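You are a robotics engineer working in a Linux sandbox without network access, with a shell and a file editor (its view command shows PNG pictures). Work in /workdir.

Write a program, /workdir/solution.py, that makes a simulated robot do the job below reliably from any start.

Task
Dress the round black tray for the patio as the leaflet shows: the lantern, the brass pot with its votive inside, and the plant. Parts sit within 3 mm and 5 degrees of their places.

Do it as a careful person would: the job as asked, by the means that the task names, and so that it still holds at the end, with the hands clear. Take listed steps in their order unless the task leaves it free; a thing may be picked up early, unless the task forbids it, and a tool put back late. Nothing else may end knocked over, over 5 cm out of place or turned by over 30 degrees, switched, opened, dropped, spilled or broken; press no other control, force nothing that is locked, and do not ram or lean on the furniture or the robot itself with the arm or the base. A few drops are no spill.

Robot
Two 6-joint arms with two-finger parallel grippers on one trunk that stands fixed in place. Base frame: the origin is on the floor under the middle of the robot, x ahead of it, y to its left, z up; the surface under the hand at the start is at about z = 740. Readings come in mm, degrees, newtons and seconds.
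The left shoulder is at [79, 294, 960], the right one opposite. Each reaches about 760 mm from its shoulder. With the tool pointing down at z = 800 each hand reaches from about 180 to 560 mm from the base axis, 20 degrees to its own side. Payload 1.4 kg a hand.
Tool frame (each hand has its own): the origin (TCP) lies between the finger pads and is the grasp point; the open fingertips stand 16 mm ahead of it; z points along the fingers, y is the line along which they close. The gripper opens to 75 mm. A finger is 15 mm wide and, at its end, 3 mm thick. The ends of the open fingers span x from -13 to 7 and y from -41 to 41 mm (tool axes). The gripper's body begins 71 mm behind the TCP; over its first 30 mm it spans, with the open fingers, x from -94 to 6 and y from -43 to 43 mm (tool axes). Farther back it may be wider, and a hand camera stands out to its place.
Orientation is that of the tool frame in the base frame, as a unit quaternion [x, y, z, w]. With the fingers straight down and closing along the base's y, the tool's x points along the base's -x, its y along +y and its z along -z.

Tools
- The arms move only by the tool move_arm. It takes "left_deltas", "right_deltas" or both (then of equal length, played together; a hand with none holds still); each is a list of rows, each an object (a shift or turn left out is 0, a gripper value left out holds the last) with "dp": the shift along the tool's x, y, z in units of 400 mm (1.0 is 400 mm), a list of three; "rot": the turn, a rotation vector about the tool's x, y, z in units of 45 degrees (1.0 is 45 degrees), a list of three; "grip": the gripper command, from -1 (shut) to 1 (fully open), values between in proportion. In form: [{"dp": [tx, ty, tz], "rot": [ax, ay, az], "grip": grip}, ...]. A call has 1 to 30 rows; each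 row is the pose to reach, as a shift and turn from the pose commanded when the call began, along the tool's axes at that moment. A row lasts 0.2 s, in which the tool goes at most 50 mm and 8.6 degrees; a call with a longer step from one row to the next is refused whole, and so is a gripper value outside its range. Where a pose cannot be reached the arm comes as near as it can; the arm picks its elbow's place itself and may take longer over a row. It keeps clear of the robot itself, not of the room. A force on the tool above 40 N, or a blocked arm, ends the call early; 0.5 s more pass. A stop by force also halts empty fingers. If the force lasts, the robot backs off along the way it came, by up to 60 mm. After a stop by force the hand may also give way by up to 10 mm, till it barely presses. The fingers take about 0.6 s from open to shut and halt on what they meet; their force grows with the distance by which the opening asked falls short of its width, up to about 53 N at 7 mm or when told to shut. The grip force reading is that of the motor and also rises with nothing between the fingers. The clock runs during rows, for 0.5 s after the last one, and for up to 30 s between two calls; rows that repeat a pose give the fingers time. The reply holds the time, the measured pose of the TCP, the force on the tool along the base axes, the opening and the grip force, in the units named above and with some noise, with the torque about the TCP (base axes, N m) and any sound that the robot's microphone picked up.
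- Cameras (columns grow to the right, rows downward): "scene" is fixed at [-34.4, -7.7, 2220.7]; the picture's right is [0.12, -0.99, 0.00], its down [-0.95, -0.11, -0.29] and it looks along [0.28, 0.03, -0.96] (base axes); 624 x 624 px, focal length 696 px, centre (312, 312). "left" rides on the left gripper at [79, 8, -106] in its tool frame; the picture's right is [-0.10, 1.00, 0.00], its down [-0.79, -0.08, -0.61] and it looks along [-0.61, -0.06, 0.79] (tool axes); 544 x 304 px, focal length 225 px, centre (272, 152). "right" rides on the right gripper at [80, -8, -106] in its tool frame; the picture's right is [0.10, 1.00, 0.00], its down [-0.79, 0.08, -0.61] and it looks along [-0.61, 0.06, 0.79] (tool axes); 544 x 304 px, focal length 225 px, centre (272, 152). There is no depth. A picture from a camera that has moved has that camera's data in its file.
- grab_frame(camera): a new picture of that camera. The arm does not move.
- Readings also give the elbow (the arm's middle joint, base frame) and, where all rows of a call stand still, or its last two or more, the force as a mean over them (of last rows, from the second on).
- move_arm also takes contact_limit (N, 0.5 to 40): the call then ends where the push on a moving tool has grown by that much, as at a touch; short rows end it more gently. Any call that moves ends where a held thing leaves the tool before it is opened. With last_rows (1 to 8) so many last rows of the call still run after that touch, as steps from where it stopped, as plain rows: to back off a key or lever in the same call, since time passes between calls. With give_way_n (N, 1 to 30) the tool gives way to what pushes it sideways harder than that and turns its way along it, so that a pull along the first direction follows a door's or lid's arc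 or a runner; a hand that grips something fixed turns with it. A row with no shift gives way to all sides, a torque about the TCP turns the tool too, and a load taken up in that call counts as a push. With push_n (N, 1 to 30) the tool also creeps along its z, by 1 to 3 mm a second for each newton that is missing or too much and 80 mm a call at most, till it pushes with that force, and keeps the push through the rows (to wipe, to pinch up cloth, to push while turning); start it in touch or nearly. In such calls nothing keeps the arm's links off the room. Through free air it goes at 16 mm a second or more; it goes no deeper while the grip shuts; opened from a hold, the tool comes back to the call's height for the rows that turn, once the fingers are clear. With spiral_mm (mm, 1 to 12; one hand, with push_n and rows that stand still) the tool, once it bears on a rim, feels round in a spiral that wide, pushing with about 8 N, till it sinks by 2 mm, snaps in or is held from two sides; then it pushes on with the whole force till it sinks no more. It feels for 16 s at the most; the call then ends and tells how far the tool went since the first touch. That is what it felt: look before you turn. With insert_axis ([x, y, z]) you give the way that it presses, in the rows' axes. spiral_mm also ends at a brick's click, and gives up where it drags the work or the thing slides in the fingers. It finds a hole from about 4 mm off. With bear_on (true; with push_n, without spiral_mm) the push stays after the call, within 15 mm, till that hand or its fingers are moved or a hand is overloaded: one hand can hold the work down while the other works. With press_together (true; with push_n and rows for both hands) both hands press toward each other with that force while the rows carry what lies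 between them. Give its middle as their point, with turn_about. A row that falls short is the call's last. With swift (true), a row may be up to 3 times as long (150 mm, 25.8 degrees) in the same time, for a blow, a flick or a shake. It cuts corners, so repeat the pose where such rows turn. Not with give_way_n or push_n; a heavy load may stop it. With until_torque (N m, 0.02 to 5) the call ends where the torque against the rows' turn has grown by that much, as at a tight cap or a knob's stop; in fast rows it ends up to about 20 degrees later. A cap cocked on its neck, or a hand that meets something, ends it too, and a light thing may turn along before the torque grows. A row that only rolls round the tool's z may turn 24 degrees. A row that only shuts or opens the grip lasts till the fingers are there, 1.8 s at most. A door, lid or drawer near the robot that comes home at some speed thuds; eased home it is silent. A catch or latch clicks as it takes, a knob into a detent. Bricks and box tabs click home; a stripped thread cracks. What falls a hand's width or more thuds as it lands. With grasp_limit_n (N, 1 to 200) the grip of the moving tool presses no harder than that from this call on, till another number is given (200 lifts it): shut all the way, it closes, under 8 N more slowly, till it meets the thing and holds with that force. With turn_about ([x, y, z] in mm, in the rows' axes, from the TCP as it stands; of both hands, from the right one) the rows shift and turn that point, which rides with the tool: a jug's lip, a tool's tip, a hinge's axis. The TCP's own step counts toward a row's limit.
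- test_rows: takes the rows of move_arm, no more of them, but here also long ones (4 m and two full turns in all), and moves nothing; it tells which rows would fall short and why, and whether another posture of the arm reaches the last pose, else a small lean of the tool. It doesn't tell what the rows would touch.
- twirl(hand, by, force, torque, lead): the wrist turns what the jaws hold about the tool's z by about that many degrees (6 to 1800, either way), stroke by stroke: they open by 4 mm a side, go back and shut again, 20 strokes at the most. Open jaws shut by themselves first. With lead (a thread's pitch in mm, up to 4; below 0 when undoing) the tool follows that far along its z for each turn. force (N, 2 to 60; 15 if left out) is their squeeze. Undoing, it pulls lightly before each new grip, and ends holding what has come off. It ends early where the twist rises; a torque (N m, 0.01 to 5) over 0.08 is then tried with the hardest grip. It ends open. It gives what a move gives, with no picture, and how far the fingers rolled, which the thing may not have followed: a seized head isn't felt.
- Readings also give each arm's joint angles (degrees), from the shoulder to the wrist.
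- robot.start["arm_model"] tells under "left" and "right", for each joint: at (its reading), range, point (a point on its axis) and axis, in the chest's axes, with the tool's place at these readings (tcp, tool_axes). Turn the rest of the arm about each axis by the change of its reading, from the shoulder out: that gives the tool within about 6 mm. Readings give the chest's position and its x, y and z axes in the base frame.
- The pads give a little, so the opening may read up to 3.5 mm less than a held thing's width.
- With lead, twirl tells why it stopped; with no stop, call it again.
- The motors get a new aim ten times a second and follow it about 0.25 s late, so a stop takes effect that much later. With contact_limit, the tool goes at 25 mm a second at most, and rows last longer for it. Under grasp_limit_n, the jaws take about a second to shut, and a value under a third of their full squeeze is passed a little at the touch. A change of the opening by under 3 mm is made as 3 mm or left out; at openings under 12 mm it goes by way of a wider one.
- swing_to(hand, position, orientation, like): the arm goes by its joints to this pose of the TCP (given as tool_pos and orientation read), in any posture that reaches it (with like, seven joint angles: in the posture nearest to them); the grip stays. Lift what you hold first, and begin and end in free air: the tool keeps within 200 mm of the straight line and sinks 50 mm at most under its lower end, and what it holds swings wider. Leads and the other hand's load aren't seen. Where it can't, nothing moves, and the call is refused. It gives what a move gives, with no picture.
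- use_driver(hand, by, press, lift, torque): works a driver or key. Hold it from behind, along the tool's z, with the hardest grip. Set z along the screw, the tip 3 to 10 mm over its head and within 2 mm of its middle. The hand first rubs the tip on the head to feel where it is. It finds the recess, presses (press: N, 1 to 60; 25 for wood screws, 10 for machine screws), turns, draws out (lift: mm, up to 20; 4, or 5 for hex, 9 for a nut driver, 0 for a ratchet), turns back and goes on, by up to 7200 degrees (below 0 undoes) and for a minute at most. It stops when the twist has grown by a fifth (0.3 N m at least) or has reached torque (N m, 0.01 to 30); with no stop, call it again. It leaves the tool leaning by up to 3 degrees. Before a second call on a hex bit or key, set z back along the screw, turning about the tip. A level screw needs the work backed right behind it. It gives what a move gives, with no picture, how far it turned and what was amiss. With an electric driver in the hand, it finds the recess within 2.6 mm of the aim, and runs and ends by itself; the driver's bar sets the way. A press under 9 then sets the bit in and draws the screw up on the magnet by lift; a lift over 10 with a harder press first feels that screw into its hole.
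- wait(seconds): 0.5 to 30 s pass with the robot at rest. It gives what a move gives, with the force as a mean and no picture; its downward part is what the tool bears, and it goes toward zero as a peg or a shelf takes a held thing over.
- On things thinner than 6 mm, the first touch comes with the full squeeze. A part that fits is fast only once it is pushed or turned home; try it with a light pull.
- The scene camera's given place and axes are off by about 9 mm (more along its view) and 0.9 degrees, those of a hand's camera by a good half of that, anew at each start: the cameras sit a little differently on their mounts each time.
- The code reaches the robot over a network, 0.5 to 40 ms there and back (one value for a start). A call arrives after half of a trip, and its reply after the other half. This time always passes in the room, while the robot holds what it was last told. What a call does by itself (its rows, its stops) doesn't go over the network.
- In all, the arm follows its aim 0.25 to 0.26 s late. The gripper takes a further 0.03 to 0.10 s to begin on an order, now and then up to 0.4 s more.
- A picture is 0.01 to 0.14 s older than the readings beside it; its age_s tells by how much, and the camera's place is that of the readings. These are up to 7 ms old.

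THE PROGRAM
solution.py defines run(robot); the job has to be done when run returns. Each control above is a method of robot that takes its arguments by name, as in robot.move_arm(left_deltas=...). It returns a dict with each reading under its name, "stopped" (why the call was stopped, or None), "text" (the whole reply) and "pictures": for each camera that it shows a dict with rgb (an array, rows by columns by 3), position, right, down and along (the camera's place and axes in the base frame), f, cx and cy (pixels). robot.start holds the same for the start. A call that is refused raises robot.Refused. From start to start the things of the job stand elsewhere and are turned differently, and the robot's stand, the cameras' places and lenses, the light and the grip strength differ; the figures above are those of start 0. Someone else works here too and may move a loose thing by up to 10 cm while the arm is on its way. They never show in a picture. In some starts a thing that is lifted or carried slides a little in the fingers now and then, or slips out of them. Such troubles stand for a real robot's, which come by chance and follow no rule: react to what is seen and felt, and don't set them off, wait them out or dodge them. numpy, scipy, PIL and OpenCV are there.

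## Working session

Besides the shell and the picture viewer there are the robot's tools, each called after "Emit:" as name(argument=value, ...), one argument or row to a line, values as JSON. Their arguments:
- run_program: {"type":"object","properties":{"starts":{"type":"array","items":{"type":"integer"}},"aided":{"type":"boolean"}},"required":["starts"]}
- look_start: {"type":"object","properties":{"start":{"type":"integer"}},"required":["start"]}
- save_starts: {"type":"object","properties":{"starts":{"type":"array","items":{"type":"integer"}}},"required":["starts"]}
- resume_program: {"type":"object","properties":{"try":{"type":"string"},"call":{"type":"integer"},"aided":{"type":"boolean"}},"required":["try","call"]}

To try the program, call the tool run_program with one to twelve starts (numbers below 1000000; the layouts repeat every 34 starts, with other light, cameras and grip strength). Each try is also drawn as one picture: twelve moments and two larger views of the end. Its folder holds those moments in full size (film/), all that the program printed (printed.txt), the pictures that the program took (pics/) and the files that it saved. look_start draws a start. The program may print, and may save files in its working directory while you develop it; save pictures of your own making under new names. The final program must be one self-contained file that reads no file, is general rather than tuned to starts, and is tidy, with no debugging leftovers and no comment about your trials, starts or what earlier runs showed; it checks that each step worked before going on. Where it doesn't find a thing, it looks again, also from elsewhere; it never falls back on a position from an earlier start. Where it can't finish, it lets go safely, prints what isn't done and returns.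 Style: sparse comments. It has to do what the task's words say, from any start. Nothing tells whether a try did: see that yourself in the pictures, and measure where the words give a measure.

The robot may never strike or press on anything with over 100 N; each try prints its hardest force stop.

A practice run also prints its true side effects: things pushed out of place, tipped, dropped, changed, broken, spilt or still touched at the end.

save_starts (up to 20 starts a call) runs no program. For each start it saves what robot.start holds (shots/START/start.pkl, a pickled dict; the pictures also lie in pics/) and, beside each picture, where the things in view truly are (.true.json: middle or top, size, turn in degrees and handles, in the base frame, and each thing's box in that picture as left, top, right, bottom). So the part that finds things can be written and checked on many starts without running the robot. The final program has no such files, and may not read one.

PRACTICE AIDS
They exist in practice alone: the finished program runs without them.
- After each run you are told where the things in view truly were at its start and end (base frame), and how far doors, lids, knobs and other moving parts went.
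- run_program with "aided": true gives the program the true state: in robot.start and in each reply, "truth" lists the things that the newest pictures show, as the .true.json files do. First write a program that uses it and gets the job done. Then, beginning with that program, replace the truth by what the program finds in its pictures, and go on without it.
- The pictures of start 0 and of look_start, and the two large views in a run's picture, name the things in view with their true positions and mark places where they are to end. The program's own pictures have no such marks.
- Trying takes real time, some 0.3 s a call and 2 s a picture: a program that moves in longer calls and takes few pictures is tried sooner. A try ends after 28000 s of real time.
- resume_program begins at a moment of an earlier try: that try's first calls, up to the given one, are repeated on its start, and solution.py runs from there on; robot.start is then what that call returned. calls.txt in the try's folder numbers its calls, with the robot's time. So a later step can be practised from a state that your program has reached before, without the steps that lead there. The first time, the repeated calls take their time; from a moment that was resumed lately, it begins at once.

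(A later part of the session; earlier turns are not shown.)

```bash
cd /workdir; cat src/h_sprigs.py src/i_job.py
```

```text
# ---------------------------------------------------------------- sprigs

SPRIG_DEPTH = 34.


class Gardener(Hands):
    """Sprigs are planted with a slanted grip on their leaves, while the other hand watches."""

    def holes(self):
        """The planter's holes as seats, the farthest first."""
        seats = [Seat(self.planter, hole - [0, 0, SPRIG_DEPTH], SPRIG_DEPTH, SPRIG_DEPTH + 22) for hole in HOLES]
        return sorted(seats, key=lambda seat: -seat.spot() @ [2, 1, 0])

    def beds(self, sprig):
        """Free places on the table to lay a sprig, those from which it is easily taken for planting first, and their costs."""
        x, y, heading = grid(np.arange(-120, 200, 40.), np.arange(-450, -190, 40.), np.arange(0, 360, 20) * RAD)
        beds = shift(*(self.tray.spot() + np.c_[x, y, 22.5 + 0 * x]).T) @ spin(Z, heading) @ spin(Y, np.pi / 2) @ shift(z=-LEAVES)
        skin = carry(beds, sprig.shape.skin)
        room = np.min([shape.distance(carry(inverse(T), skin)).min(1) for shape, T in self.solids([sprig])], 0)
        beds, room = beds[room > 15], room[room > 15]
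        cost = self.stand_cost(self.right, beds @ HOLDS['sprig'].grasps[1][0], 60, OPEN, sprig)
        cost = np.minimum(cost, 10) + 3 * np.maximum(1 - room / 50, 0)
        return beds[np.argsort(cost)], np.sort(cost)

    def laying(self, arm, sprig, hold, grasp, beds, costs):
        """The cost and tool pose of the best way to lay a sprig down with this grasp."""
        tools = np.vstack([beds @ grasp, beds @ spin(Z, np.pi) @ grasp])
        cost = self.stand_cost(arm, tools, hold.depth + 20, hold.width + 14, sprig) + np.tile(costs, 2)
        return (cost.min(), tools[cost.argmin()]) if len(cost) else (np.inf, None)

    def rearrangement(self, arm, sprig):
        """The cost, hold and grasp of the best way to lay a sprig out better, or at least nearer."""
        beds, costs = self.beds(sprig)
        options = [(np.inf, None, None)]
        for hold in (BY_LEAVES, BY_STEM, ASKEW):
            for grasp, dislike in hold.grasps if hold is not ASKEW or min(option[0] for option in options) > 14 else ():
                taking = self.take_cost(arm, sprig, hold, grasp)
                if np.isfinite(taking).any():
                    laying = np.inf if hold is ASKEW else self.laying(arm, sprig, hold, grasp, beds[:120], costs[:120])[0]
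                    options.append((taking.min() + min(laying, 12) + dislike, hold, AROUND[taking.argmin()] @ grasp))
        return min(options, key=lambda option: option[0])

    def lay_down(self, arm):
        """Lays the held sprig on a free stretch of the table."""
        sprig, grasp = arm.held, inverse(arm.held.T)
        grasp = spin(Z, -np.arctan2(-grasp[X, Y], grasp[Y, Y])) @ grasp
        cost, tool = self.laying(arm, sprig, arm.hold, grasp, *self.beds(sprig))
        if not np.isfinite(cost):
            raise Trouble('there is no free place for the sprig')
        self.go(arm, arm.solve(shift(z=25) @ tool))
        self.check_load(arm, 1, 2)
        lowest = carry(tool @ sprig.T, sprig.shape.skin)[:, Z].min()
        arm.glide(shift(z=TABLE - lowest) @ tool, touching=True)
        self.let_go(arm)
        sprig.loosen((8, 8, 1), (1, 1, 3))
        self.look(arm, sprig)

    def lookouts(self, arm, tool, mouth):
        """Readings for the other arm to watch a hole from, from two sides if there is room."""
        watcher, now = self.other(arm), arm.q
        probes = mouth + np.array([[0, 0, 2], [0, 0, 14], [0, 0, 30]])
        arm.q = arm.solve(self.aim(arm, tool, mouth + [0, 0, 3]))
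        posts = [list(itertools.islice(self.viewpoints(watcher, probes, 175, 48, bearing * RAD, row=70), 4)) for bearing in (60, 200, 135)]
        arm.q = now
        return [some for some in posts if some]

    def plant(self, arm, seat):
        """Sets the held sprig into a hole. It is let go only once it has gone well in."""
        sprig, watcher, tool = arm.held, self.other(arm), self.approach(arm, seat)

        def move(height, aside=0.):
            above = sprig.spot()[Z] - seat.spot()[Z] - SPRIG_DEPTH
            touching = min(height, above) < 2
            if touching and height > max(above, 0):
                arm.glide(shift(z=height + 2 - above) @ arm.tool(), touching=True)
            arm.glide(self.aim(arm, tool, seat.spot() + aside + [0, 0, SPRIG_DEPTH + height]), touching=height < 2)
            if touching:
                self.planter.loosen((.2, .2, 0), (0, 0, .2))
            self.check_load(arm, .15, .7 + touching, self.planter, eye=watcher)
            beside, above = seat.miss(sprig)
            return beside, above - SPRIG_DEPTH

        def enters(depth):
            beside, above = move(-depth)
            return beside < 2.5 and above < 4 - depth

        def take_bearings(mm, degrees):
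            self.check_load(arm, mm, degrees, self.planter)
            seen = 0
            for some in posts:
                try:
                    self.go_to_any(watcher, some)
                except Trouble:
                    continue
                self.check_load(arm, 0, 0, self.planter, eye=watcher)
                seat.miss(sprig)  # dbg
                seen += 1
            if not seen:
                raise Trouble('the hole cannot be watched')
            posts.reverse()

        aside = 7 * unit((seat.spot() - self.planter.spot()) * [1, 1, 0])
        posts = self.lookouts(arm, tool, seat.spot() + [0, 0, SPRIG_DEPTH])
        self.go(arm, arm.solve(self.aim(arm, tool, seat.spot() + aside + [0, 0, SPRIG_DEPTH + 32])))
        take_bearings(1, 3)
        move(16, aside)
        for attempt in range(6):
            if attempt > 1:
                move(24)
                take_bearings(1.5, 4)
            move(10)
            for more in (0, .2, .4, .6):
                if move(6)[0] < 1 + more:
                    break
            if enters(9) and enters(21):
                break
        else:
            raise Trouble('the sprig does not go into its hole')
        sprig.hand_to(None)
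        arm.grip(50)
        arm.hold = None
        sprig.put(shift(*seat.spot()), sigmas((1, 1, 3), 3))
        arm.glide(arm.tool() @ shift(z=-45), 4.)
        view = self.look(watcher, self.planter, sprig)
        self.park(watcher)
        return view


# ---------------------------------------------------------------- the job

FLOOR = 5.
SWEEP = (660, 110, 30), (630, 380, 25), (440, 440, 5), (430, 240, 5), (270, 360, 0)
SPRIG_SWEEP = (340, -380, 38), (200, -490, 20), (120, -270, 15), (-20, -400, 5), (-90, -520, 0)
SEARCH_ORDER = 'leaflet', 'planter', 'sleeve', 'pot', 'lantern base', 'lantern lid', 'pot lid', 'candle', 'votive', 'block'


class Job(Gardener):
    """The leaflet's steps, each checked and tried again if it went wrong."""

    def __init__(self, robot):
        super().__init__(robot)
        tray, pot, base, sleeve = (self.parts[name] for name in ('tray', 'pot', 'lantern base', 'sleeve'))
        right, front, back = (Seat(tray, spot) for spot in circle(85, FLOOR, np.array([-85, 155, 35]) * RAD))
        self.seats = {'planter': right, 'pot': front, 'lantern base': back,
                      'votive': Seat(pot, (0, 0, 5), 7.5, 57, front), 'candle': Seat(base, (0, 0, 7), 20.5, 0, back),
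                      'sleeve': Seat(base, (0, 0, 7), 8.5, 90, back),
                      'pot lid': Seat(pot, (0, 0, 54.7), 7, 0, front), 'lantern lid': Seat(sleeve, (0, 0, 142.7), 7, 0, back)}

    def survey(self, arm, spots, distance=400, lowest=None, bearing=None):
        """Pictures of spots of the table, leaving out those that the camera cannot get to."""
        views = []
        for x, y, slant in spots:
            try:
                self.view_from(arm, np.array([x, y, TABLE]), distance, slant, row=78, bearing=bearing,
                               lowest=lowest or (940 if x < 500 else 990), through=self.known())
                views.append(self.look(arm))
            except Trouble as trouble:
                dbg('skipped view', x, y, trouble)
        return views

    def sweep(self, arm, jitter=0.):
        """Pictures of an arm's side of the table."""
        self.park(self.other(arm))
        spots = np.array(SWEEP) * [1, arm.side, 1] + [0, 40, 0]
        return self.survey(arm, spots + self.random.normal(size=spots.shape) * [jitter, jitter, 0], 400 - jitter)

    def calibrate(self, arm):
        """Looks at the tray from several sides."""
        self.park(self.other(arm))
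        views = []
        for slant, twist in (20, 0), (10, 55), (28, -50), (5, -20), (35, 20), (15, 80):
            spot = np.array([400, 45 + 40 * arm.side, TABLE]) if self.tray.T is None else self.tray.spot()
            self.view_from(arm, spot, 370, slant, twist=twist * arm.side * RAD, row=95, lowest=975, through=self.known())
            views.append(self.look(arm, *[self.tray] * (self.tray.T is not None)))
            if self.tray.T is None:
                self.find(self.tray, views[-1:])
            if sum(self.sighted(view, self.tray) for view in views) == 3:
                self.learn_wood(views)
                return views
        self.tray.T = None
        raise Trouble('the tray was not found')

    def explore(self):
        views = []
        for arm in self.arms:
            views += self.calibrate(arm)[:1] + self.sweep(arm)
        for more in (True, True, False):
            for name in SEARCH_ORDER:
                if self.parts[name].T is None:
                    self.find(self.parts[name], views)
            if all(part.T is not None for part in self.parts.values()) or not more:
                break
            views = self.sweep(self.right, 40) + self.sweep(self.left, 40)
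        if self.leaflet.T is None:
            raise Trouble('the leaflet was not found')
        self.spot_sprigs()

    def loose_sprigs(self):
        return [sprig for sprig in self.sprigs if sprig not in self.placed]

    def spot_sprigs(self):
        """Finds the loose sprigs anew, also behind the leaflet and, after setbacks, on the tray."""
        arm, jitter = self.right, 12 * min(self.setbacks, 4)
        for either in self.arms:
            self.rise(either)
        self.park(self.left)
        views = []
        for spot, slant, distance, bearing in ((100, -200), 50, 300, -100), ((70, -230), 35, 260, -135):
            x, y = (self.leaflet.T @ [*spot, 0, 1])[:2] + self.random.normal(size=2) * jitter / 2
            views += self.survey(arm, [(x, y, slant)], distance + 20, 900, bearing * RAD)
        spots = np.array(SPRIG_SWEEP + ((0, -60, 15), (-60, -200, 10)) * (self.setbacks > 1), float)
        spots[:, :2] += self.tray.spot()[:2] + self.random.normal(size=(len(spots), 2)) * jitter
        self.find_sprigs(views + self.survey(arm, spots, 335, 920), self.loose_sprigs())

    def nearest_arm(self, spot):
        return min(self.arms, key=lambda arm: norm((arm.shoulder - spot) * [0, 1, 0] + [0, 30, 0]))

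    def rise(self, arm):
        """Lifts a hand straight up, above all that may stand where it is not expected."""
        height = TABLE + 200 - arm.tool()[Z, 3]
        if height > 0:
            self.go(arm, self.raised(arm, arm.q, height))

    def search(self, thing):
        """Looks for a lost part: around where it last was, then over the whole table."""
        last, thing.T = None if thing.T is None else thing.spot(), None

        def spotted(views, near=None):
            return self.find(thing, views, near=near) or self.find(thing, views, TABLE + FLOOR, self.tray.spot())

        for arm in self.arms:
            self.rise(arm)
        if last is not None:
            arm, views = self.nearest_arm(last), []
            self.park(self.other(arm))
            for dx, dy in (0, 0), (70, 70), (-70, -70), (70, -70), (-70, 70):
                views += self.survey(arm, [(last[X] + dx, last[Y] + dy, 5)], 330, 940)
                if len(views) > 1 and spotted(views, last):
                    return
        views = []
        for arm in self.arms:
            views += self.sweep(arm, 30) + self.survey(arm, [(*self.tray.spot()[:2], 10)])
        if not spotted(views):
            raise Trouble(f'the {thing.name} was not found')

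    def inspect(self, thing, distance=210, times=None):
        """Looks at a thing from close by, and finds a part again if it has gone."""
        is_sprig = thing in self.sprigs
        wanted = times or 1 + is_sprig
        for slant in 15, 32, 5, 40, 22:
            if thing.T is None or thing.missed > 1:
                if is_sprig:
                    break
                self.search(thing)
            spot = (thing.pose() @ [0, 0, 60 if is_sprig else thing.shape.height, 1])[:3]
            arm = self.nearest_arm(spot)
            self.park(self.other(arm))
            self.view_from(arm, spot, distance, slant, through=[thing, *self.sprigs])
            missed = thing.missed
            if self.sighted(self.look(arm, thing), thing):
                thing.missed, wanted = 0, wanted - 1
            else:
                thing.missed = max(thing.missed, missed + 1)
            if not wanted:
                return
        raise Trouble(f'the {thing.name} cannot be made out')

    def put_aside(self, thing, avoid):
        self.inspect(thing)
        _, arm, grasp = self.choose(thing, None, self.arms)
        if not arm:
            raise Trouble(f'the {thing.name} is out of reach')
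        self.take(arm, thing, HOLDS[thing.name], grasp)
        self.set_aside(arm, avoid)

    def make_room(self, thing, seat):
        """Moves a neighbour that is in the way, or else the thing itself, to a free place."""
        loose = [other for other in self.known() if other.name in self.seats and other not in self.placed]
        for other in sorted(loose, key=lambda other: norm(other.spot() - thing.spot()) or np.inf):
            if other is not thing:
                T, other.T = other.T, None
                helps, other.T = self.choose(thing, seat, self.arms)[1], T
            if (other is thing or helps) and self.choose(other, None, self.arms)[1]:
                return self.put_aside(other, thing)
        raise Trouble(f'the {thing.name} is out of reach')

    def sits(self, arm, thing, seat):
        """Whether a part that has been let go shows in its place."""
        self.rest(thing, seat.host, seat.spot, 1. if seat.depth else 100.)
        views = [self.look(arm, seat.host, thing)]
        for slant in (0, 20):
            self.view_from(arm, thing.spot() + [0, 0, thing.shape.height], 300 - 50 * bool(seat.depth), slant, row=85, through=self.known())
            views.append(self.look(arm, seat.host, thing))
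            if self.sighted(views[-1], thing):
                break
        beside, above = seat.miss(thing)
        twist = wrap(np.arctan2(thing.T[Y, X], thing.T[X, X]), np.pi / 2) if thing is self.planter else 0
        return (any(self.sighted(view, thing) for view in views) and beside < seat.leeway + .6 + .15 * self.setbacks
                and abs(above) < 2.5 and max(thing.tilt(), abs(twist)) < 2.5 * RAD)

    def fit_part(self, name):
        thing, seat = self.parts[name], self.seats[name]
        if seat.host.missed:
            self.inspect(seat.host, 210 + seat.host.shape.radius)
        self.inspect(thing)
        if not self.choose(thing, seat, self.arms)[1]:
            self.make_room(thing, seat)
            self.inspect(thing)
        _, arm, grasp = self.choose(thing, seat, self.arms)
        if not arm:
            raise Trouble(f'the {name} is out of reach')
        self.take(arm, thing, HOLDS[name], grasp)
        self.lower(arm, seat)
        self.let_go(arm)
        if not self.sits(arm, thing, seat):
            raise Trouble(f'the {name} is not in its place')
        self.placed[thing] = seat
        dbg('placed', name, [(other.name, round(norm((other.spot() - seat.root.spot())[:2]), 1)) for other in self.stack(seat)])

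    def strayed(self, seat):
        """How far the parts over a spot of the tray are from it at the most."""
        return max((norm((thing.spot() - seat.root.spot())[:2]) for thing in self.stack(seat)), default=0.)

    def unstack(self, seat):
        """Takes the parts over a spot of the tray apart, down to the lowest."""
        lowest, *others = self.stack(seat)
        for thing in others[::-1]:
            del self.placed[thing]
            self.persist(self.put_aside, thing, lowest)
        del self.placed[lowest]

    def ready_sprig(self, arm, seat):
        """A sprig that lies well for planting. If none does, one is laid out anew."""
        for turns_left in (2, 1, 0):
            if any(sprig.T is None or sprig.missed for sprig in self.loose_sprigs()):
                self.spot_sprigs()
            loose = [sprig for sprig in self.loose_sprigs() if sprig.T is not None]
            if not loose:
                raise Trouble('no more sprigs were found')
            cost, sprig = min(((self.choose(sprig, seat, [arm])[0], sprig) for sprig in loose), key=lambda option: option[0])
            if cost < 15 - 4 * turns_left + self.setbacks or not turns_left:
                break
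            better, other = min(((self.rearrangement(arm, sprig)[0], sprig) for sprig in loose), key=lambda option: option[0])
            if not np.isfinite(better) or better > cost + 4:
                break
            self.inspect(other)
            _, hold, grasp = self.rearrangement(arm, other)
            dbg('rearrange', better, hold and hold.width, hold is ASKEW)
            if hold:
                self.take(arm, other, hold, grasp)
                self.lay_down(arm)
                self.inspect(other, times=1)
        return sprig

    def fit_sprig(self, seat):
        arm = self.right
        sprig = self.ready_sprig(arm, seat)
        self.inspect(sprig)
        grasp = self.choose(sprig, seat, [arm])[2]
        if grasp is None:
            raise Trouble('no sprig is within reach')
        self.take(arm, sprig, HOLDS['sprig'], grasp)
        if not self.leafy(self.plant(arm, seat), sprig):
            self.inspect(sprig)
        if seat.miss(sprig)[0] > 4 or sprig.tilt() > 10 * RAD:
            raise Trouble('a sprig is not in its hole')
        sprig.put(shift(*seat.spot()), sigmas(1, 2))
        self.placed[sprig] = seat
        dbg('placed sprig')

    def free_hands(self):
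        """Puts down what the hands hold and draws them back."""
        for arm, gently in itertools.product(self.arms, (True, True, False)):
            try:
                if arm.held and arm.grips() and gently:
                    self.lay_down(arm) if arm.held in self.sprigs else self.set_aside(arm)
                elif arm.hold:
                    if arm.held:
                        arm.held.missed = 1
                    self.let_go(arm)
            except Trouble as trouble:
                dbg('TROUBLE in recovery', trouble)

    def persist(self, step, *arguments):
        """Tries a step until it has worked."""
        for self.setbacks in range(8):
            try:
                return step(*arguments)
            except Trouble as trouble:
                dbg('TROUBLE', trouble)
                last = trouble
                self.free_hands()
        raise last

    def dress(self):
        self.persist(self.explore)
        redone = 0
        while to_do := [name for name in self.seats if self.parts[name] not in self.placed]:
            seat = self.seats[to_do[0]]
            self.persist(self.fit_part, to_do[0])
            if redone < 3 and self.strayed(seat) > 2.5 + .2 * redone:
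                dbg('UNSTACK', to_do[0], self.strayed(seat))
                self.unstack(seat)
                redone += 1
        for sprig in self.sprigs:
            sprig.missed = 1
        for seat in self.holes():
            self.persist(self.fit_sprig, seat)

    def finish(self):
        for arm in self.arms:
            try:
                self.park(arm)
            except Trouble as trouble:
                print(f'Not parked: {trouble}.')
        missing = [name for name in self.seats if self.parts[name] not in self.placed] + ['sprig' for sprig in self.sprigs if sprig not in self.placed]
        print(f'Not in place: {", ".join(missing)}.' if missing else 'The tray is dressed.')


def run(robot):
    job = Job(robot)
    try:
        job.dress()
    except Trouble as trouble:
        print(f'Stopped: {trouble}.')
    job.finish()
```

```bash
cd /workdir; cat lg.sh; cat dev/full.py; cat dev/harness.py; ./lg.sh 022_start115 "placed|TROUBLE|CUT|UNSTACK|rearr|moved" 170 | head -50
```

```text
#!/bin/bash
# lg.sh run [pattern] [width] [from] [to]
grep -v "^    \[" $(ls -d runs/$1* | head -1)/log.txt | awk -F'[][]' -v a=${4:-0} -v b=${5:-99999} '($2+0>=a && $2+0<=b) || $0 !~ /^\[/' | grep -E "${2:-gripped|placed|TROUBLE|moved|CUT|Error|END|no way|rearr}" | cut -c1-${3:-190}
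import sys; sys.path.insert(0,'/workdir/dev')
import prog as P, harness as H
def run(robot):
    H.harness(robot,P,P.run)
import sys,pickle,traceback,time,os,json
import numpy as np,cv2
class Proxy:
    def __init__(s,robot,DBG):
        s.r=robot;s.start=robot.start;s.Refused=robot.Refused;s.log=[('start',{},robot.start)];s.D=DBG;s.seen=[];s.note(robot.start)
    def note(s,r):
        new=r.get('truth') or []
        s.seen=[t for t in s.seen if not any(t['name']==x['name'] and ('sprig' != t['name'][-5:] or np.linalg.norm(np.subtract(t['centre'],x['centre']))<25) for x in new)]+list(new)
        s.D.truth=s.seen
    def __getattr__(s,n):
        if n.startswith('__'): raise AttributeError(n)
        def f(**k):
            r=getattr(s.r,n)(**k);s.D.call+=1;s.log.append((n,k,dict(r,pictures={c:dict(p,png=cv2.imencode('.png',p['rgb'])[1],rgb=None) for c,p in r.get('pictures',{}).items()})))
            if n=='grab_frame': s.note(r)
            return r
        return f
def snapshot(job,name):
    r=job.robot;job.robot=None;pickle.dump(job,open(name,'wb'));job.robot=r
def harness(robot,P,body):
    P.DBG.out=open('log.txt','w');P.DBG.snap=True;P.DBG.snaps={};P.DBG.call=P.DBG.n=0;r=Proxy(robot,P.DBG);t=time.process_time()
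    try: body(r)
    except Exception:
        print(traceback.format_exc()[-600:]);P.dbg(traceback.format_exc())
    P.dbg('END cpu',time.process_time()-t,'calls',P.DBG.call)
    pickle.dump(r.log,open('log.pkl','wb'));pickle.dump(P.DBG.snaps,open('snaps.pkl','wb'))
def report(P,job,truth=None):
    truth=truth or P.DBG.truth
    for t in job.known():
        c=(t.pose()@[0,0,t.shape.height/2,1])[:3] if t.name!='leaflet' else (t.pose()@[96,0,132,1])[:3]
        m=[x for x in truth if x['name'].endswith(t.name)]
        if m:
            x=min(m,key=lambda x:np.linalg.norm(c-x['centre']));z=t.pose()[:3,2]
            yaw=np.arctan2(z[1],z[0]) if t.name=='sprig' else np.arctan2(*t.pose()[1::-1,0])
            P.dbg('REP',t.name,c,'err',c-x['centre'],'tilt',t.tilt()/P.RAD,x['tilt'],'yaw',yaw/P.RAD,x['yaw'])
    P.dbg('unknown',[t.name for t in [*job.parts.values(),*job.sprigs] if t.T is None])
class Replay:
    """replays a logged run, as long as the calls are of the same kind"""
    class Refused(Exception): pass
    def __init__(s,d): s.log=pickle.load(open(d+'/log.pkl','rb'));s.start=s.log[0][2];s.k=0
    def __getattr__(s,n):
        if n.startswith('__'): raise AttributeError(n)
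        def f(**k):
            s.k+=1;assert s.log[s.k][0]==n,(s.k,n);return s.log[s.k][2]
        return f
def load(P,r,run,call):
    job=pickle.load(open(f'/workdir/runs/{run}/job{call}.pkl','rb'));job.robot=r;P.DBG.call=call
    for t in [*job.parts.values(),*job.sprigs]: t.shape=P.SHAPES[t.name]
    fresh=object.__new__(P.Job);r0=pickle.load(open(f'/workdir/shots/0/start.pkl','rb'))
    class R: start=r0
    fresh.__init__(R)
    for k,v in vars(fresh).items():
        if not hasattr(job,k): setattr(job,k,v)
    for a,b in zip([*job.arms,*job.parts.values(),*job.sprigs],[*fresh.arms,*fresh.parts.values(),*fresh.sprigs]):
        for k,v in vars(b).items():
            if not hasattr(a,k): setattr(a,k,v)
    for n,s in fresh.seats.items(): s.host=job.parts[s.host.name];job.seats[n]=s
    return job

def rgb_of(log,call,name):
    return cv2.imdecode(log[call][2]['pictures'][name]['png'],cv2.IMREAD_COLOR)
class Past:
    """the job as it was when a call's picture had just been taken"""
    def __init__(s,run):
        import glob
        d=sorted(glob.glob(f'/workdir/runs/{run}*'))[0];s.log=pickle.load(open(d+'/log.pkl','rb'));s.snaps=pickle.load(open(d+'/snaps.pkl','rb'));s.dir=d
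    def at(s,call):
        job,arm,first=pickle.loads(s.snaps[call]);pic=dict(s.log[call][2]['pictures'][arm.name]);pic['rgb']=rgb_of(s.log,call,arm.name)
        class R:
            def grab_frame(_,camera): return {'pictures':{camera:pic}}
        job.robot=R();return job,arm,first
[75] placed planter [('planter', np.float64(0.5))]
[104] placed pot [('pot', np.float64(1.5))]
[131] placed lantern base [('lantern base', np.float64(1.4))]
[166] placed votive [('pot', np.float64(1.1)), ('votive', np.float64(1.4))]
[196] placed candle [('lantern base', np.float64(1.2)), ('candle', np.float64(1.2))]
[226] placed sleeve [('lantern base', np.float64(1.3)), ('candle', np.float64(0.7)), ('sleeve', np.float64(0.5))]
[233] moved pot lid 0.48 0.82 [ 0.    0.47  0.07 -1.78  0.14 -0.52]
[233] moved sprig 0.16 0.76 [ 11.23  -6.94  -9.53   1.64 -18.17  15.68]
[243] moved pot lid 0.73 0.86 [-0.13  1.09  0.27  2.72  0.43  0.14]
[260] placed pot lid [('pot', np.float64(1.3)), ('votive', np.float64(1.2)), ('pot lid', np.float64(1.3))]
[292] placed lantern lid [('lantern base', np.float64(1.0)), ('candle', np.float64(0.6)), ('sleeve', np.float64(0.4)), ('lantern lid', np.float64(0.5))]
[305] moved sprig 0.11 0.71 [ -0.6   -9.6   -7.2   -5.46   7.34 -14.69]
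[319] moved sprig 0.0 0.95 [-13.65  -0.73  -0.35   0.07   0.98  -2.21]
[350] placed sprig
[392] placed sprig
[396] rearrange 1.31 7 False
[460] placed sprig
[465] rearrange 1.83 7 False
[508] moved sprig 0.76 0.97 [ 2.23 -0.58  0.81  0.23  0.69 -0.13]
[524] placed sprig
```

```bash
cd /workdir; ./lg.sh 022_start103 "placed|TROUBLE|CUT|UNSTACK|rearr|moved" 170 | head -50; free -m; cat /sys/fs/cgroup/memory.max 2>/dev/null; df -h /workdir | tail -1; du -sh runs
```

```text
[82] TROUBLE the planter is not in its place
[116] placed planter [('planter', np.float64(0.8))]
[143] placed pot [('pot', np.float64(0.1))]
[186] placed lantern base [('lantern base', np.float64(0.5))]
[216] placed votive [('pot', np.float64(0.3)), ('votive', np.float64(0.2))]
[248] placed candle [('lantern base', np.float64(0.3)), ('candle', np.float64(0.7))]
[274] placed sleeve [('lantern base', np.float64(0.2)), ('candle', np.float64(0.5)), ('sleeve', np.float64(0.3))]
[292] moved pot lid 0.7 0.84 [-0.13  0.93  0.33  2.86  1.6  -0.67]
[309] placed pot lid [('pot', np.float64(0.1)), ('votive', np.float64(0.3)), ('pot lid', np.float64(0.5))]
[340] placed lantern lid [('lantern base', np.float64(0.4)), ('candle', np.float64(0.4)), ('sleeve', np.float64(1.2)), ('lantern lid', np.float64(0.6))]
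[360] rearrange 0.24 37 False
[407] moved sprig 0.71 0.91 [ 3.42 -2.67  0.81  0.58  0.75  0.23]
[409] moved sprig 0.75 0.97 [-4.06  2.83 -0.52 -0.44 -1.33  0.03]
[425] placed sprig
[429] rearrange 0.86 37 False
[492] placed sprig
[496] rearrange 3.5 37 False
[560] placed sprig
[565] rearrange 6.53 7 False
[629] placed sprig
               total        used        free      shared  buff/cache   available
Mem:            3984         371        3424          13         415        3613
Swap:              0           0           0
/dev/vda        252G  4.6G   77G   6% /
2.2G	runs
```

Emit:
run_program(
  starts=[105,106,108,110,116,121,125,135],
  aided=true,
)

```text
start 105: the program ran to its end; ended at 1357 s after 757 calls; force stops 0; side effects: none; picture: runs/023_start105/film.png
truly, at the start (base frame, mm): round tray middle [431.0, 102.0, 750.0], turned -91.0 degrees; lantern base middle [422.0, 347.0, 754.0], turned -91.0 degrees; battery candle middle [538.0, 385.0, 785.0], turned -35.0 degrees; lattice sleeve middle [488.0, 507.0, 815.0], turned -89.0 degrees; lantern lid middle [315.0, 521.0, 761.0], turned -94.0 degrees; brass pot middle [326.0, -154.0, 771.0], turned -113.0 degrees; scented votive middle [649.0, 435.0, 762.0], turned 28.0 degrees; pot lid middle [312.0, -298.0, 762.0], turned -82.0 degrees; round planter middle [493.0, -150.0, 789.0], turned 109.0 degrees; boxwood sprig middle [773.0, -304.0, 763.0], turned 23.0 degrees; boxwood sprig middle [671.0, -106.0, 765.0], turned 164.0 degrees; boxwood sprig middle [468.0, -412.0, 762.0], turned -97.0 degrees; boxwood sprig middle [327.0, -405.0, 762.0], turned -15.0 degrees; face panel middle [380.0, -570.0, 756.0], turned -90.0 degrees; panel rest middle [380.0, -570.0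, 746.0], turned -90.0 degrees; sprig block middle [510.0, -310.0, 760.0], turned -90.0 degrees
truly, at the end (base frame, mm): round tray middle [431.0, 102.0, 750.0], turned -91.0 degrees; lantern base middle [500.0, 152.0, 759.0], turned -122.0 degrees; battery candle middle [499.0, 152.0, 797.0], turned -63.0 degrees; lattice sleeve middle [500.0, 152.0, 827.0], turned -129.0 degrees; lantern lid middle [501.0, 152.0, 916.0], turned -154.0 degrees; brass pot middle [355.0, 140.0, 776.0], turned -93.0 degrees; pot lid middle [355.0, 139.0, 822.0], turned 1.0 degrees; round planter middle [439.0, 19.0, 794.0], turned 90.0 degrees; boxwood sprig middle [413.0, 45.0, 858.0], turned -65.0 degrees; boxwood sprig middle [414.0, -7.0, 858.0], turned 175.0 degrees; boxwood sprig middle [463.0, -5.0, 858.0], turned 155.0 degrees; boxwood sprig middle [461.0, 41.0, 858.0], turned 95.0 degrees; face panel middle [380.0, -570.0, 756.0], turned -90.0 degrees; panel rest middle [380.0, -570.0, 746.0], turned -90.0 degrees
The tray is dressed.

start 106: the program ran to its end; ended at 930 s after 460 calls; force stops 0; side effects: none; picture: runs/023_start106/film.png
truly, at the start (base frame, mm): round tray middle [474.0, -41.0, 750.0], turned -95.0 degrees; lantern base middle [351.0, 216.0, 754.0], turned 90.0 degrees; battery candle middle [460.0, 206.0, 785.0], turned 110.0 degrees; lattice sleeve middle [662.0, 261.0, 815.0], turned -117.0 degrees; lantern lid middle [365.0, 397.0, 761.0], turned -104.0 degrees; brass pot middle [301.0, -309.0, 771.0], turned -88.0 degrees; scented votive middle [491.0, 280.0, 762.0], turned 133.0 degrees; pot lid middle [332.0, -474.0, 762.0], turned 18.0 degrees; round planter middle [490.0, -305.0, 789.0], turned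 -87.0 degrees; boxwood sprig middle [515.0, -485.0, 803.0], turned -47.0 degrees; boxwood sprig middle [632.0, -304.0, 762.0], turned -153.0 degrees; boxwood sprig middle [690.0, -458.0, 763.0], turned 174.0 degrees; boxwood sprig middle [628.0, -519.0, 763.0], turned -17.0 degrees; face panel middle [380.0, -720.0, 756.0], turned -90.0 degrees; sprig block middle [507.0, -465.0, 760.0], turned -86.0 degrees; panel rest middle [380.0, -720.0, 746.0], turned -90.0 degrees
truly, at the end (base frame, mm): round tray middle [474.0, -41.0, 750.0], turned -95.0 degrees; lantern base middle [543.0, 8.0, 759.0], turned 80.0 degrees; battery candle middle [460.0, 206.0, 785.0], turned 110.0 degrees; lattice sleeve middle [662.0, 261.0, 815.0], turned -117.0 degrees; lantern lid middle [365.0, 397.0, 761.0], turned -104.0 degrees; brass pot middle [396.0, -5.0, 776.0], turned -50.0 degrees; scented votive middle [434.0, 436.0, 760.0], turned -178.0 degrees; pot lid middle [332.0, -474.0, 762.0], turned 18.0 degrees; round planter middle [481.0, -126.0, 794.0], turned -90.0 degrees; boxwood sprig middle [515.0, -485.0, 803.0], turned -47.0 degrees; boxwood sprig middle [632.0, -304.0, 762.0], turned -153.0 degrees; boxwood sprig middle [690.0, -458.0, 763.0], turned 174.0 degrees; boxwood sprig middle [628.0, -519.0, 763.0], turned -17.0 degrees; time plate middle [420.0, 595.0, 758.0], turned -90.0 degrees; face panel middle [380.0, -720.0, 756.0], turned -90.0 degrees; panel rest middle [380.0, -720.0, 746.0], turned -90.0 degrees
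Stopped: the votive was not found.
Not in place: votive, candle, sleeve, pot lid, lantern lid, sprig, sprig, sprig, sprig.

start 108: the program ran to its end; ended at 1022 s after 574 calls; force stops 0; side effects: none; picture: runs/023_start108/film.png
truly, at the start (base frame, mm): round tray middle [351.0, 7.0, 750.0], turned -88.0 degrees; lantern base middle [275.0, 256.0, 754.0], turned -92.0 degrees; battery candle middle [359.0, 456.0, 785.0], turned -98.0 degrees; lattice sleeve middle [425.0, 356.0, 815.0], turned -91.0 degrees; lantern lid middle [219.0, 402.0, 761.0], turned -99.0 degrees; brass pot middle [215.0, -257.0, 771.0], turned -107.0 degrees; scented votive middle [541.0, 225.0, 762.0], turned -168.0 degrees; pot lid middle [253.0, -406.0, 762.0], turned -93.0 degrees; round planter middle [416.0, -257.0, 789.0], turned -30.0 degrees; boxwood sprig middle [300.0, -510.0, 762.0], turned 46.0 degrees; boxwood sprig middle [518.0, -344.0, 763.0], turned 51.0 degrees; boxwood sprig middle [230.0, -521.0, 762.0], turned -149.0 degrees; boxwood sprig middle [570.0, -478.0, 762.0], turned 104.0 degrees; sprig block middle [410.0, -410.0, 760.0], turned -90.0 degrees; day plate middle [385.0, 620.0, 758.0], turned -90.0 degrees; time plate middle [320.0, 645.0, 758.0], turned -90.0 degrees
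truly, at the end (base frame, mm): round tray middle [351.0, 7.0, 750.0], turned -88.0 degrees; lantern base middle [421.0, 56.0, 759.0], turned -92.0 degrees; battery candle middle [421.0, 56.0, 797.0], turned -179.0 degrees; lattice sleeve middle [421.0, 56.0, 827.0], turned -135.0 degrees; lantern lid middle [422.0, 55.0, 916.0], turned 90.0 degrees; brass pot middle [274.0, 42.0, 776.0], turned -97.0 degrees; pot lid middle [273.0, 42.0, 822.0], turned 17.0 degrees; round planter middle [360.0, -79.0, 794.0], turned 0.0 degrees; boxwood sprig middle [385.0, -103.0, 858.0], turned 175.0 degrees; boxwood sprig middle [335.0, -54.0, 858.0], turned 5.0 degrees; boxwood sprig middle [335.0, -105.0, 858.0], turned 125.0 degrees; boxwood sprig middle [385.0, -54.0, 858.0], turned 125.0 degrees; face panel middle [272.0, -687.0, 756.0], turned -91.0 degrees; panel rest middle [272.0, -687.0, 746.0], turned -91.0 degrees; day plate middle [385.0, 620.0, 758.0], turned -90.0 degrees; sprig block middle [410.0, -410.0, 760.0], turned -90.0 degrees
The tray is dressed.

start 110: the program ran to its end; ended at 1144 s after 628 calls; force stops 0; side effects: none; picture: runs/023_start110/film.png
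truly, at the start (base frame, mm): round tray middle [347.0, 86.0, 750.0], turned -93.0 degrees; lantern base middle [265.0, 357.0, 754.0], turned 155.0 degrees; battery candle middle [426.0, 308.0, 785.0], turned 10.0 degrees; lattice sleeve middle [447.0, 461.0, 815.0], turned -6.0 degrees; lantern lid middle [272.0, 527.0, 761.0], turned 6.0 degrees; brass pot middle [230.0, -182.0, 771.0], turned 148.0 degrees; scented votive middle [553.0, 561.0, 762.0], turned 84.0 degrees; pot lid middle [254.0, -366.0, 762.0], turned -3.0 degrees; round planter middle [405.0, -160.0, 789.0], turned -90.0 degrees; boxwood sprig middle [536.0, -118.0, 763.0], turned 27.0 degrees; boxwood sprig middle [534.0, -339.0, 762.0], turned -142.0 degrees; boxwood sprig middle [565.0, -233.0, 763.0], turned -107.0 degrees; boxwood sprig middle [390.0, -443.0, 763.0], turned -82.0 degrees; sprig block middle [404.0, -342.0, 760.0], turned -92.0 degrees; face panel middle [280.0, -570.0, 756.0], turned -90.0 degrees; panel rest middle [280.0, -570.0, 746.0], turned -90.0 degrees
truly, at the end (base frame, mm): round tray middle [347.0, 86.0, 750.0], turned -93.0 degrees; lantern base middle [416.0, 134.0, 759.0], turned 95.0 degrees; battery candle middle [416.0, 135.0, 797.0], turned -18.0 degrees; lattice sleeve middle [415.0, 134.0, 827.0], turned -57.0 degrees; lantern lid middle [416.0, 134.0, 916.0], turned -64.0 degrees; brass pot middle [270.0, 123.0, 776.0], turned -161.0 degrees; pot lid middle [269.0, 123.0, 822.0], turned 107.0 degrees; round planter middle [354.0, 0.0, 794.0], turned -90.0 degrees; boxwood sprig middle [379.0, 23.0, 858.0], turned 108.0 degrees; boxwood sprig middle [331.0, 26.0, 858.0], turned 92.0 degrees; boxwood sprig middle [381.0, -27.0, 858.0], turned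 26.0 degrees; boxwood sprig middle [329.0, -24.0, 858.0], turned -35.0 degrees; face panel middle [280.0, -570.0, 756.0], turned -90.0 degrees; panel rest middle [280.0, -570.0, 746.0], turned -90.0 degrees; time plate middle [320.0, 745.0, 758.0], turned -90.0 degrees; letterbox hatch middle [420.0, -570.0, 753.0], turned -90.0 degrees
The tray is dressed.

start 116: the program ran to its end; ended at 1073 s after 583 calls; force stops 0; side effects: none; picture: runs/023_start116/film.png
truly, at the start (base frame, mm): round tray middle [414.0, 1.0, 750.0], turned -2.0 degrees; lantern base middle [285.0, 253.0, 754.0], turned -88.0 degrees; battery candle middle [407.0, 310.0, 785.0], turned 27.0 degrees; lattice sleeve middle [619.0, 394.0, 815.0], turned -24.0 degrees; lantern lid middle [255.0, 411.0, 761.0], turned -89.0 degrees; brass pot middle [310.0, -253.0, 771.0], turned -82.0 degrees; scented votive middle [453.0, 223.0, 762.0], turned 149.0 degrees; pot lid middle [293.0, -404.0, 762.0], turned -95.0 degrees; round planter middle [463.0, -254.0, 789.0], turned -96.0 degrees; boxwood sprig middle [356.0, -513.0, 762.0], turned 91.0 degrees; boxwood sprig middle [703.0, -391.0, 763.0], turned 59.0 degrees; boxwood sprig middle [749.0, -158.0, 763.0], turned 152.0 degrees; boxwood sprig middle [733.0, -255.0, 762.0], turned -29.0 degrees; sprig block middle [431.0, -399.0, 760.0], turned -96.0 degrees; face panel middle [330.0, -670.0, 756.0], turned -90.0 degrees; panel rest middle [330.0, -670.0, 746.0], turned -90.0 degrees
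truly, at the end (base frame, mm): round tray middle [414.0, 1.0, 750.0], turned -2.0 degrees; lantern base middle [483.0, 51.0, 759.0], turned -97.0 degrees; battery candle middle [483.0, 50.0, 797.0], turned -1.0 degrees; lattice sleeve middle [482.0, 51.0, 827.0], turned -53.0 degrees; lantern lid middle [483.0, 50.0, 916.0], turned -179.0 degrees; brass pot middle [337.0, 37.0, 776.0], turned -53.0 degrees; pot lid middle [338.0, 38.0, 822.0], turned -15.0 degrees; round planter middle [423.0, -85.0, 794.0], turned -90.0 degrees; boxwood sprig middle [446.0, -62.0, 858.0], turned 144.0 degrees; boxwood sprig middle [450.0, -111.0, 858.0], turned -30.0 degrees; boxwood sprig middle [396.0, -111.0, 858.0], turned -55.0 degrees; boxwood sprig middle [399.0, -62.0, 858.0], turned 76.0 degrees; face panel middle [330.0, -670.0, 756.0], turned -90.0 degrees; panel rest middle [330.0, -670.0, 746.0], turned -90.0 degrees; time plate middle [370.0, 645.0, 758.0], turned -90.0 degrees; sprig block middle [431.0, -399.0, 760.0], turned -96.0 degrees
The tray is dressed.

start 121: the program ran to its end; ended at 1047 s after 563 calls; force stops 0; side effects: none; picture: runs/023_start121/film.png
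truly, at the start (base frame, mm): round tray middle [376.0, 137.0, 750.0], turned -88.0 degrees; lantern base middle [227.0, 402.0, 754.0], turned -90.0 degrees; battery candle middle [364.0, 398.0, 785.0], turned 84.0 degrees; lattice sleeve middle [416.0, 577.0, 815.0], turned 101.0 degrees; lantern lid middle [233.0, 547.0, 761.0], turned 87.0 degrees; brass pot middle [226.0, -106.0, 771.0], turned -89.0 degrees; scented votive middle [444.0, 400.0, 762.0], turned -77.0 degrees; pot lid middle [250.0, -259.0, 762.0], turned -99.0 degrees; round planter middle [405.0, -110.0, 789.0], turned -90.0 degrees; boxwood sprig middle [531.0, -284.0, 763.0], turned -30.0 degrees; boxwood sprig middle [437.0, -219.0, 815.0], turned -95.0 degrees; boxwood sprig middle [624.0, -121.0, 762.0], turned 125.0 degrees; boxwood sprig middle [434.0, -372.0, 763.0], turned -86.0 degrees; face panel middle [280.0, -520.0, 756.0], turned -90.0 degrees; panel rest middle [280.0, -520.0, 746.0], turned -90.0 degrees; letterbox hatch middle [420.0, -520.0, 753.0], turned -90.0 degrees
truly, at the end (base frame, mm): round tray middle [376.0, 137.0, 750.0], turned -88.0 degrees; lantern base middle [446.0, 186.0, 759.0], turned -150.0 degrees; battery candle middle [445.0, 186.0, 797.0], turned 46.0 degrees; lattice sleeve middle [445.0, 186.0, 827.0], turned 46.0 degrees; lantern lid middle [445.0, 185.0, 916.0], turned 7.0 degrees; brass pot middle [298.0, 174.0, 776.0], turned -47.0 degrees; pot lid middle [298.0, 176.0, 822.0], turned 21.0 degrees; round planter middle [381.0, 52.0, 794.0], turned -90.0 degrees; boxwood sprig middle [406.0, 28.0, 858.0], turned 153.0 degrees; boxwood sprig middle [404.0, 74.0, 858.0], turned -57.0 degrees; boxwood sprig middle [356.0, 28.0, 858.0],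 turned 124.0 degrees; boxwood sprig middle [356.0, 74.0, 858.0], turned 64.0 degrees; face panel middle [280.0, -520.0, 756.0], turned -90.0 degrees; panel rest middle [280.0, -520.0, 746.0], turned -90.0 degrees; letterbox hatch middle [420.0, -520.0, 753.0], turned -90.0 degrees; time plate middle [320.0, 795.0, 758.0], turned -90.0 degrees
The tray is dressed.

start 125: the program ran to its end; ended at 1020 s after 586 calls; force stops 0; side effects: none; picture: runs/023_start125/film.png
truly, at the start (base frame, mm): round tray middle [463.0, 62.0, 750.0], turned -90.0 degrees; lantern base middle [364.0, 303.0, 754.0], turned -86.0 degrees; battery candle middle [544.0, 335.0, 785.0], turned -178.0 degrees; lattice sleeve middle [525.0, 452.0, 815.0], turned 117.0 degrees; lantern lid middle [373.0, 442.0, 761.0], turned -84.0 degrees; brass pot middle [341.0, -204.0, 771.0], turned -105.0 degrees; scented votive middle [474.0, 274.0, 762.0], turned 45.0 degrees; pot lid middle [325.0, -348.0, 762.0], turned -95.0 degrees; round planter middle [496.0, -186.0, 789.0], turned -93.0 degrees; boxwood sprig middle [466.0, -466.0, 762.0], turned 83.0 degrees; boxwood sprig middle [782.0, -288.0, 763.0], turned 43.0 degrees; boxwood sprig middle [354.0, -462.0, 762.0], turned -46.0 degrees; boxwood sprig middle [591.0, -344.0, 762.0], turned 169.0 degrees; face panel middle [380.0, -620.0, 756.0], turned -90.0 degrees; panel rest middle [380.0, -620.0, 746.0], turned -90.0 degrees; time plate middle [420.0, 695.0, 758.0], turned -90.0 degrees
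truly, at the end (base frame, mm): round tray middle [463.0, 62.0, 750.0], turned -90.0 degrees; lantern base middle [533.0, 110.0, 759.0], turned -105.0 degrees; battery candle middle [534.0, 111.0, 797.0], turned 100.0 degrees; lattice sleeve middle [533.0, 110.0, 827.0], turned 74.0 degrees; lantern lid middle [534.0, 111.0, 916.0], turned -124.0 degrees; brass pot middle [385.0, 98.0, 776.0], turned -74.0 degrees; pot lid middle [386.0, 97.0, 822.0], turned -35.0 degrees; round planter middle [471.0, -23.0, 794.0], turned -90.0 degrees; boxwood sprig middle [496.0, -50.0, 858.0], turned -156.0 degrees; boxwood sprig middle [791.0, -281.0, 763.0], turned 43.0 degrees; boxwood sprig middle [495.0, 2.0, 858.0], turned 105.0 degrees; boxwood sprig middle [445.0, 1.0, 858.0], turned -65.0 degrees; face panel middle [380.0, -620.0, 756.0], turned -90.0 degrees; panel rest middle [380.0, -620.0, 746.0], turned -90.0 degrees; time plate middle [420.0, 695.0, 758.0], turned -90.0 degrees
Stopped: no sprig is within reach.
Not in place: sprig.

start 135: the program ran to its end; ended at 1460 s after 788 calls; force stops 0; side effects: none; picture: runs/023_start135/film.png
truly, at the start (base frame, mm): round tray middle [443.0, 87.0, 750.0], turned -91.0 degrees; lantern base middle [293.0, 338.0, 754.0], turned -83.0 degrees; battery candle middle [598.0, 407.0, 785.0], turned -110.0 degrees; lattice sleeve middle [472.0, 511.0, 815.0], turned 79.0 degrees; lantern lid middle [278.0, 498.0, 761.0], turned -91.0 degrees; brass pot middle [283.0, -163.0, 771.0], turned -81.0 degrees; scented votive middle [424.0, 316.0, 762.0], turned 87.0 degrees; pot lid middle [267.0, -301.0, 762.0], turned -83.0 degrees; round planter middle [450.0, -166.0, 789.0], turned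 -90.0 degrees; boxwood sprig middle [676.0, -183.0, 762.0], turned 162.0 degrees; boxwood sprig middle [443.0, -418.0, 762.0], turned 121.0 degrees; boxwood sprig middle [420.0, -263.0, 803.0], turned 93.0 degrees; boxwood sprig middle [626.0, -138.0, 762.0], turned -44.0 degrees; face panel middle [330.0, -570.0, 756.0], turned -90.0 degrees; panel rest middle [330.0, -570.0, 746.0], turned -90.0 degrees; sprig block middle [460.0, -310.0, 760.0], turned -90.0 degrees
truly, at the end (base frame, mm): round tray middle [443.0, 87.0, 750.0], turned -91.0 degrees; lantern base middle [512.0, 136.0, 759.0], turned -78.0 degrees; battery candle middle [511.0, 137.0, 797.0], turned -150.0 degrees; lattice sleeve middle [511.0, 136.0, 827.0], turned -6.0 degrees; lantern lid middle [511.0, 136.0, 916.0], turned -161.0 degrees; brass pot middle [365.0, 123.0, 776.0], turned -42.0 degrees; pot lid middle [364.0, 122.0, 822.0], turned 28.0 degrees; round planter middle [450.0, 2.0, 794.0], turned -90.0 degrees; boxwood sprig middle [476.0, 24.0, 858.0], turned -115.0 degrees; boxwood sprig middle [427.0, -22.0, 858.0], turned 145.0 degrees; boxwood sprig middle [475.0, -23.0, 858.0], turned 85.0 degrees; boxwood sprig middle [427.0, 27.0, 858.0], turned 153.0 degrees; face panel middle [330.0, -570.0, 756.0], turned -90.0 degrees; panel rest middle [330.0, -570.0, 746.0], turned -90.0 degrees; time plate middle [370.0, 745.0, 758.0], turned -90.0 degrees; letterbox hatch middle [470.0, -570.0, 753.0], turned -90.0 degrees
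The tray is dressed.
```

```bash
cd /workdir; sort -k2 -n tmp/mem.txt | tail -1; pkill -f mem.sh
./lg.sh 023_start106 "gripped|lifted|placed|TROUBLE|CUT|UNSTACK|rearr|moved|find|choose" 170 120 | head -60
```

```text
18:06:21 2361 1623 0.17
[120] gripped lantern base 56.0
[123] lifted lantern base 56.0 [-1.85 -0.19  0.08  0.22 -0.4  -0.04]
[139] placed lantern base [('lantern base', np.float64(0.6))]
[141] choose votive left 2.25 pitch 8.0
[141] choose votive left 2.25 pitch 8.0
[150] gripped votive 38.8
[153] lifted votive 38.8 [ 1.37  0.13 -1.35 -0.37  0.44 -0.38]
[168] placed votive [('pot', np.float64(2.5)), ('votive', np.float64(2.6))]
[168] UNSTACK votive 2.62
[172] choose votive left 2.47 pitch 16.0
[182] gripped votive 39.2
[185] lifted votive 39.2 [ 2.53 -0.14 -0.28  0.18  0.42 -0.76]
[195] choose pot left 0.01 pitch 16.0
[195] choose pot left 0.01 pitch 16.0
[205] gripped pot 4.8
[208] lifted pot 4.8 [-2.49  2.03 -0.77 -0.7   0.2   2.2 ]
[221] TROUBLE the pot is not in its place
[225] choose pot left 0.09 pitch 16.0
[225] choose pot left 0.12 pitch 16.0
[234] gripped pot 4.0
[237] lifted pot 4.0 [-2.7  -2.65 -0.55  1.05  0.58 -2.46]
[250] placed pot [('pot', np.float64(0.4))]
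[252] choose votive left 2.12 pitch 16.0
[252] choose votive left 2.12 pitch 16.0
[261] gripped votive 38.8
[264] lifted votive 38.8 [0.32 0.18 0.91 0.97 1.09 4.39]
[265] CUT left stopped in row 9 (left hand): the held thing left the tool; the commanded pose is now the measured one []
[265] TROUBLE the left arm was stopped
[273] find votive False 0.5
[273] find votive False 0.5
[275] find votive False 0.5
[275] find votive False 0.5
[277] find votive False 0.5
[277] find votive False 0.5
[279] find votive False 0.5
[279] find votive False 0.5
[305] find votive False 0.5
[305] find votive False 0.5
[305] TROUBLE the votive was not found
[331] find votive False 0.5
[331] find votive False 0.5
[331] TROUBLE the votive was not found
[357] find votive False 0.5
[357] find votive False 0.5
[357] TROUBLE the votive was not found
[383] find votive False 0.5
[383] find votive False 0.5
[383] TROUBLE the votive was not found
[409] find votive False 0.5
[409] find votive False 0.5
[409] TROUBLE the votive was not found
[435] find votive False 0.5
[435] find votive False 0.5
[435] TROUBLE the votive was not found
[457] skipped view 170.4 -306.06 the right camera finds no place to look from
[459] find votive False 0.5
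[459] find votive False 0.5
[459] TROUBLE the votive was not found
```

```bash
cd /workdir; for s in 105 108 110 116 121 125 135; do echo == $s; ./lg.sh 023_start$s "TROUBLE|CUT|UNSTACK|rearr|END" 120 | head -40; done
```

```text
== 105
[102] TROUBLE the planter is not in its place
[377] TROUBLE the pot is not where it was
[488] rearrange 1.6 7 False
[560] rearrange 2.32 7 False
[627] rearrange 3.02 7 False
[692] rearrange 3.4 7 False
[757] END cpu 132.52 calls 757
== 108
[305] rearrange 0.84 37 False
[377] rearrange 1.21 7 False
[443] rearrange 3.63 37 False
[508] rearrange 4.3 37 False
[574] END cpu 99.78 calls 574
== 110
[137] TROUBLE the pot is not in its place
[430] rearrange 0.67 7 False
[496] rearrange 1.52 37 False
[561] TROUBLE no sprig is within reach
[565] rearrange 7.45 7 False
[628] END cpu 108.71 calls 628
== 116
[298] rearrange 1.57 7 False
[370] rearrange 2.02 37 False
[439] rearrange 17.4 37 True
[445] TROUBLE the fingers are not around the sprig
[451] rearrange 17.51 37 True
[518] rearrange 17.7 37 True
[583] END cpu 101.15 calls 583
== 121
[244] TROUBLE the pot lid is not where it was
[254] TROUBLE the pot lid is not where it was
[264] TROUBLE the pot lid is not where it was
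[434] rearrange 1.47 7 False
[501] rearrange 1.66 37 False
[563] END cpu 101.65 calls 563
== 125
[331] rearrange 2.13 7 False
[399] rearrange 3.42 7 False
[468] rearrange 4.07 7 False
[470] TROUBLE the right arm cannot reach that far
[471] TROUBLE in recovery the right arm cannot reach that far
[475] rearrange 2.82 7 False
[544] rearrange 19.37 37 True
[550] TROUBLE the fingers are not around the sprig
[556] rearrange 20.01 None False
[560] TROUBLE no sprig is within reach
[564] TROUBLE no sprig is within reach
[568] TROUBLE no sprig is within reach
[572] TROUBLE no sprig is within reach
[576] TROUBLE no sprig is within reach
[580] TROUBLE no sprig is within reach
[584] TROUBLE no sprig is within reach
[586] END cpu 111.31 calls 586
== 135
[119] TROUBLE the lantern base is not where it was
[316] UNSTACK lantern lid 3.34
[348] TROUBLE no free way for the left arm
[348] TROUBLE in recovery no free way for the left arm
[348] TROUBLE in recovery no free way for the left arm
[369] TROUBLE no free way for the left arm
[369] TROUBLE in recovery no free way for the left arm
[369] TROUBLE in recovery no free way for the left arm
[390] TROUBLE no free way for the left arm
[390] TROUBLE in recovery no free way for the left arm
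[390] TROUBLE in recovery no free way for the left arm
[659] rearrange 1.46 37 False
[728] rearrange 2.62 7 False
[788] END cpu 175.32 calls 788
```

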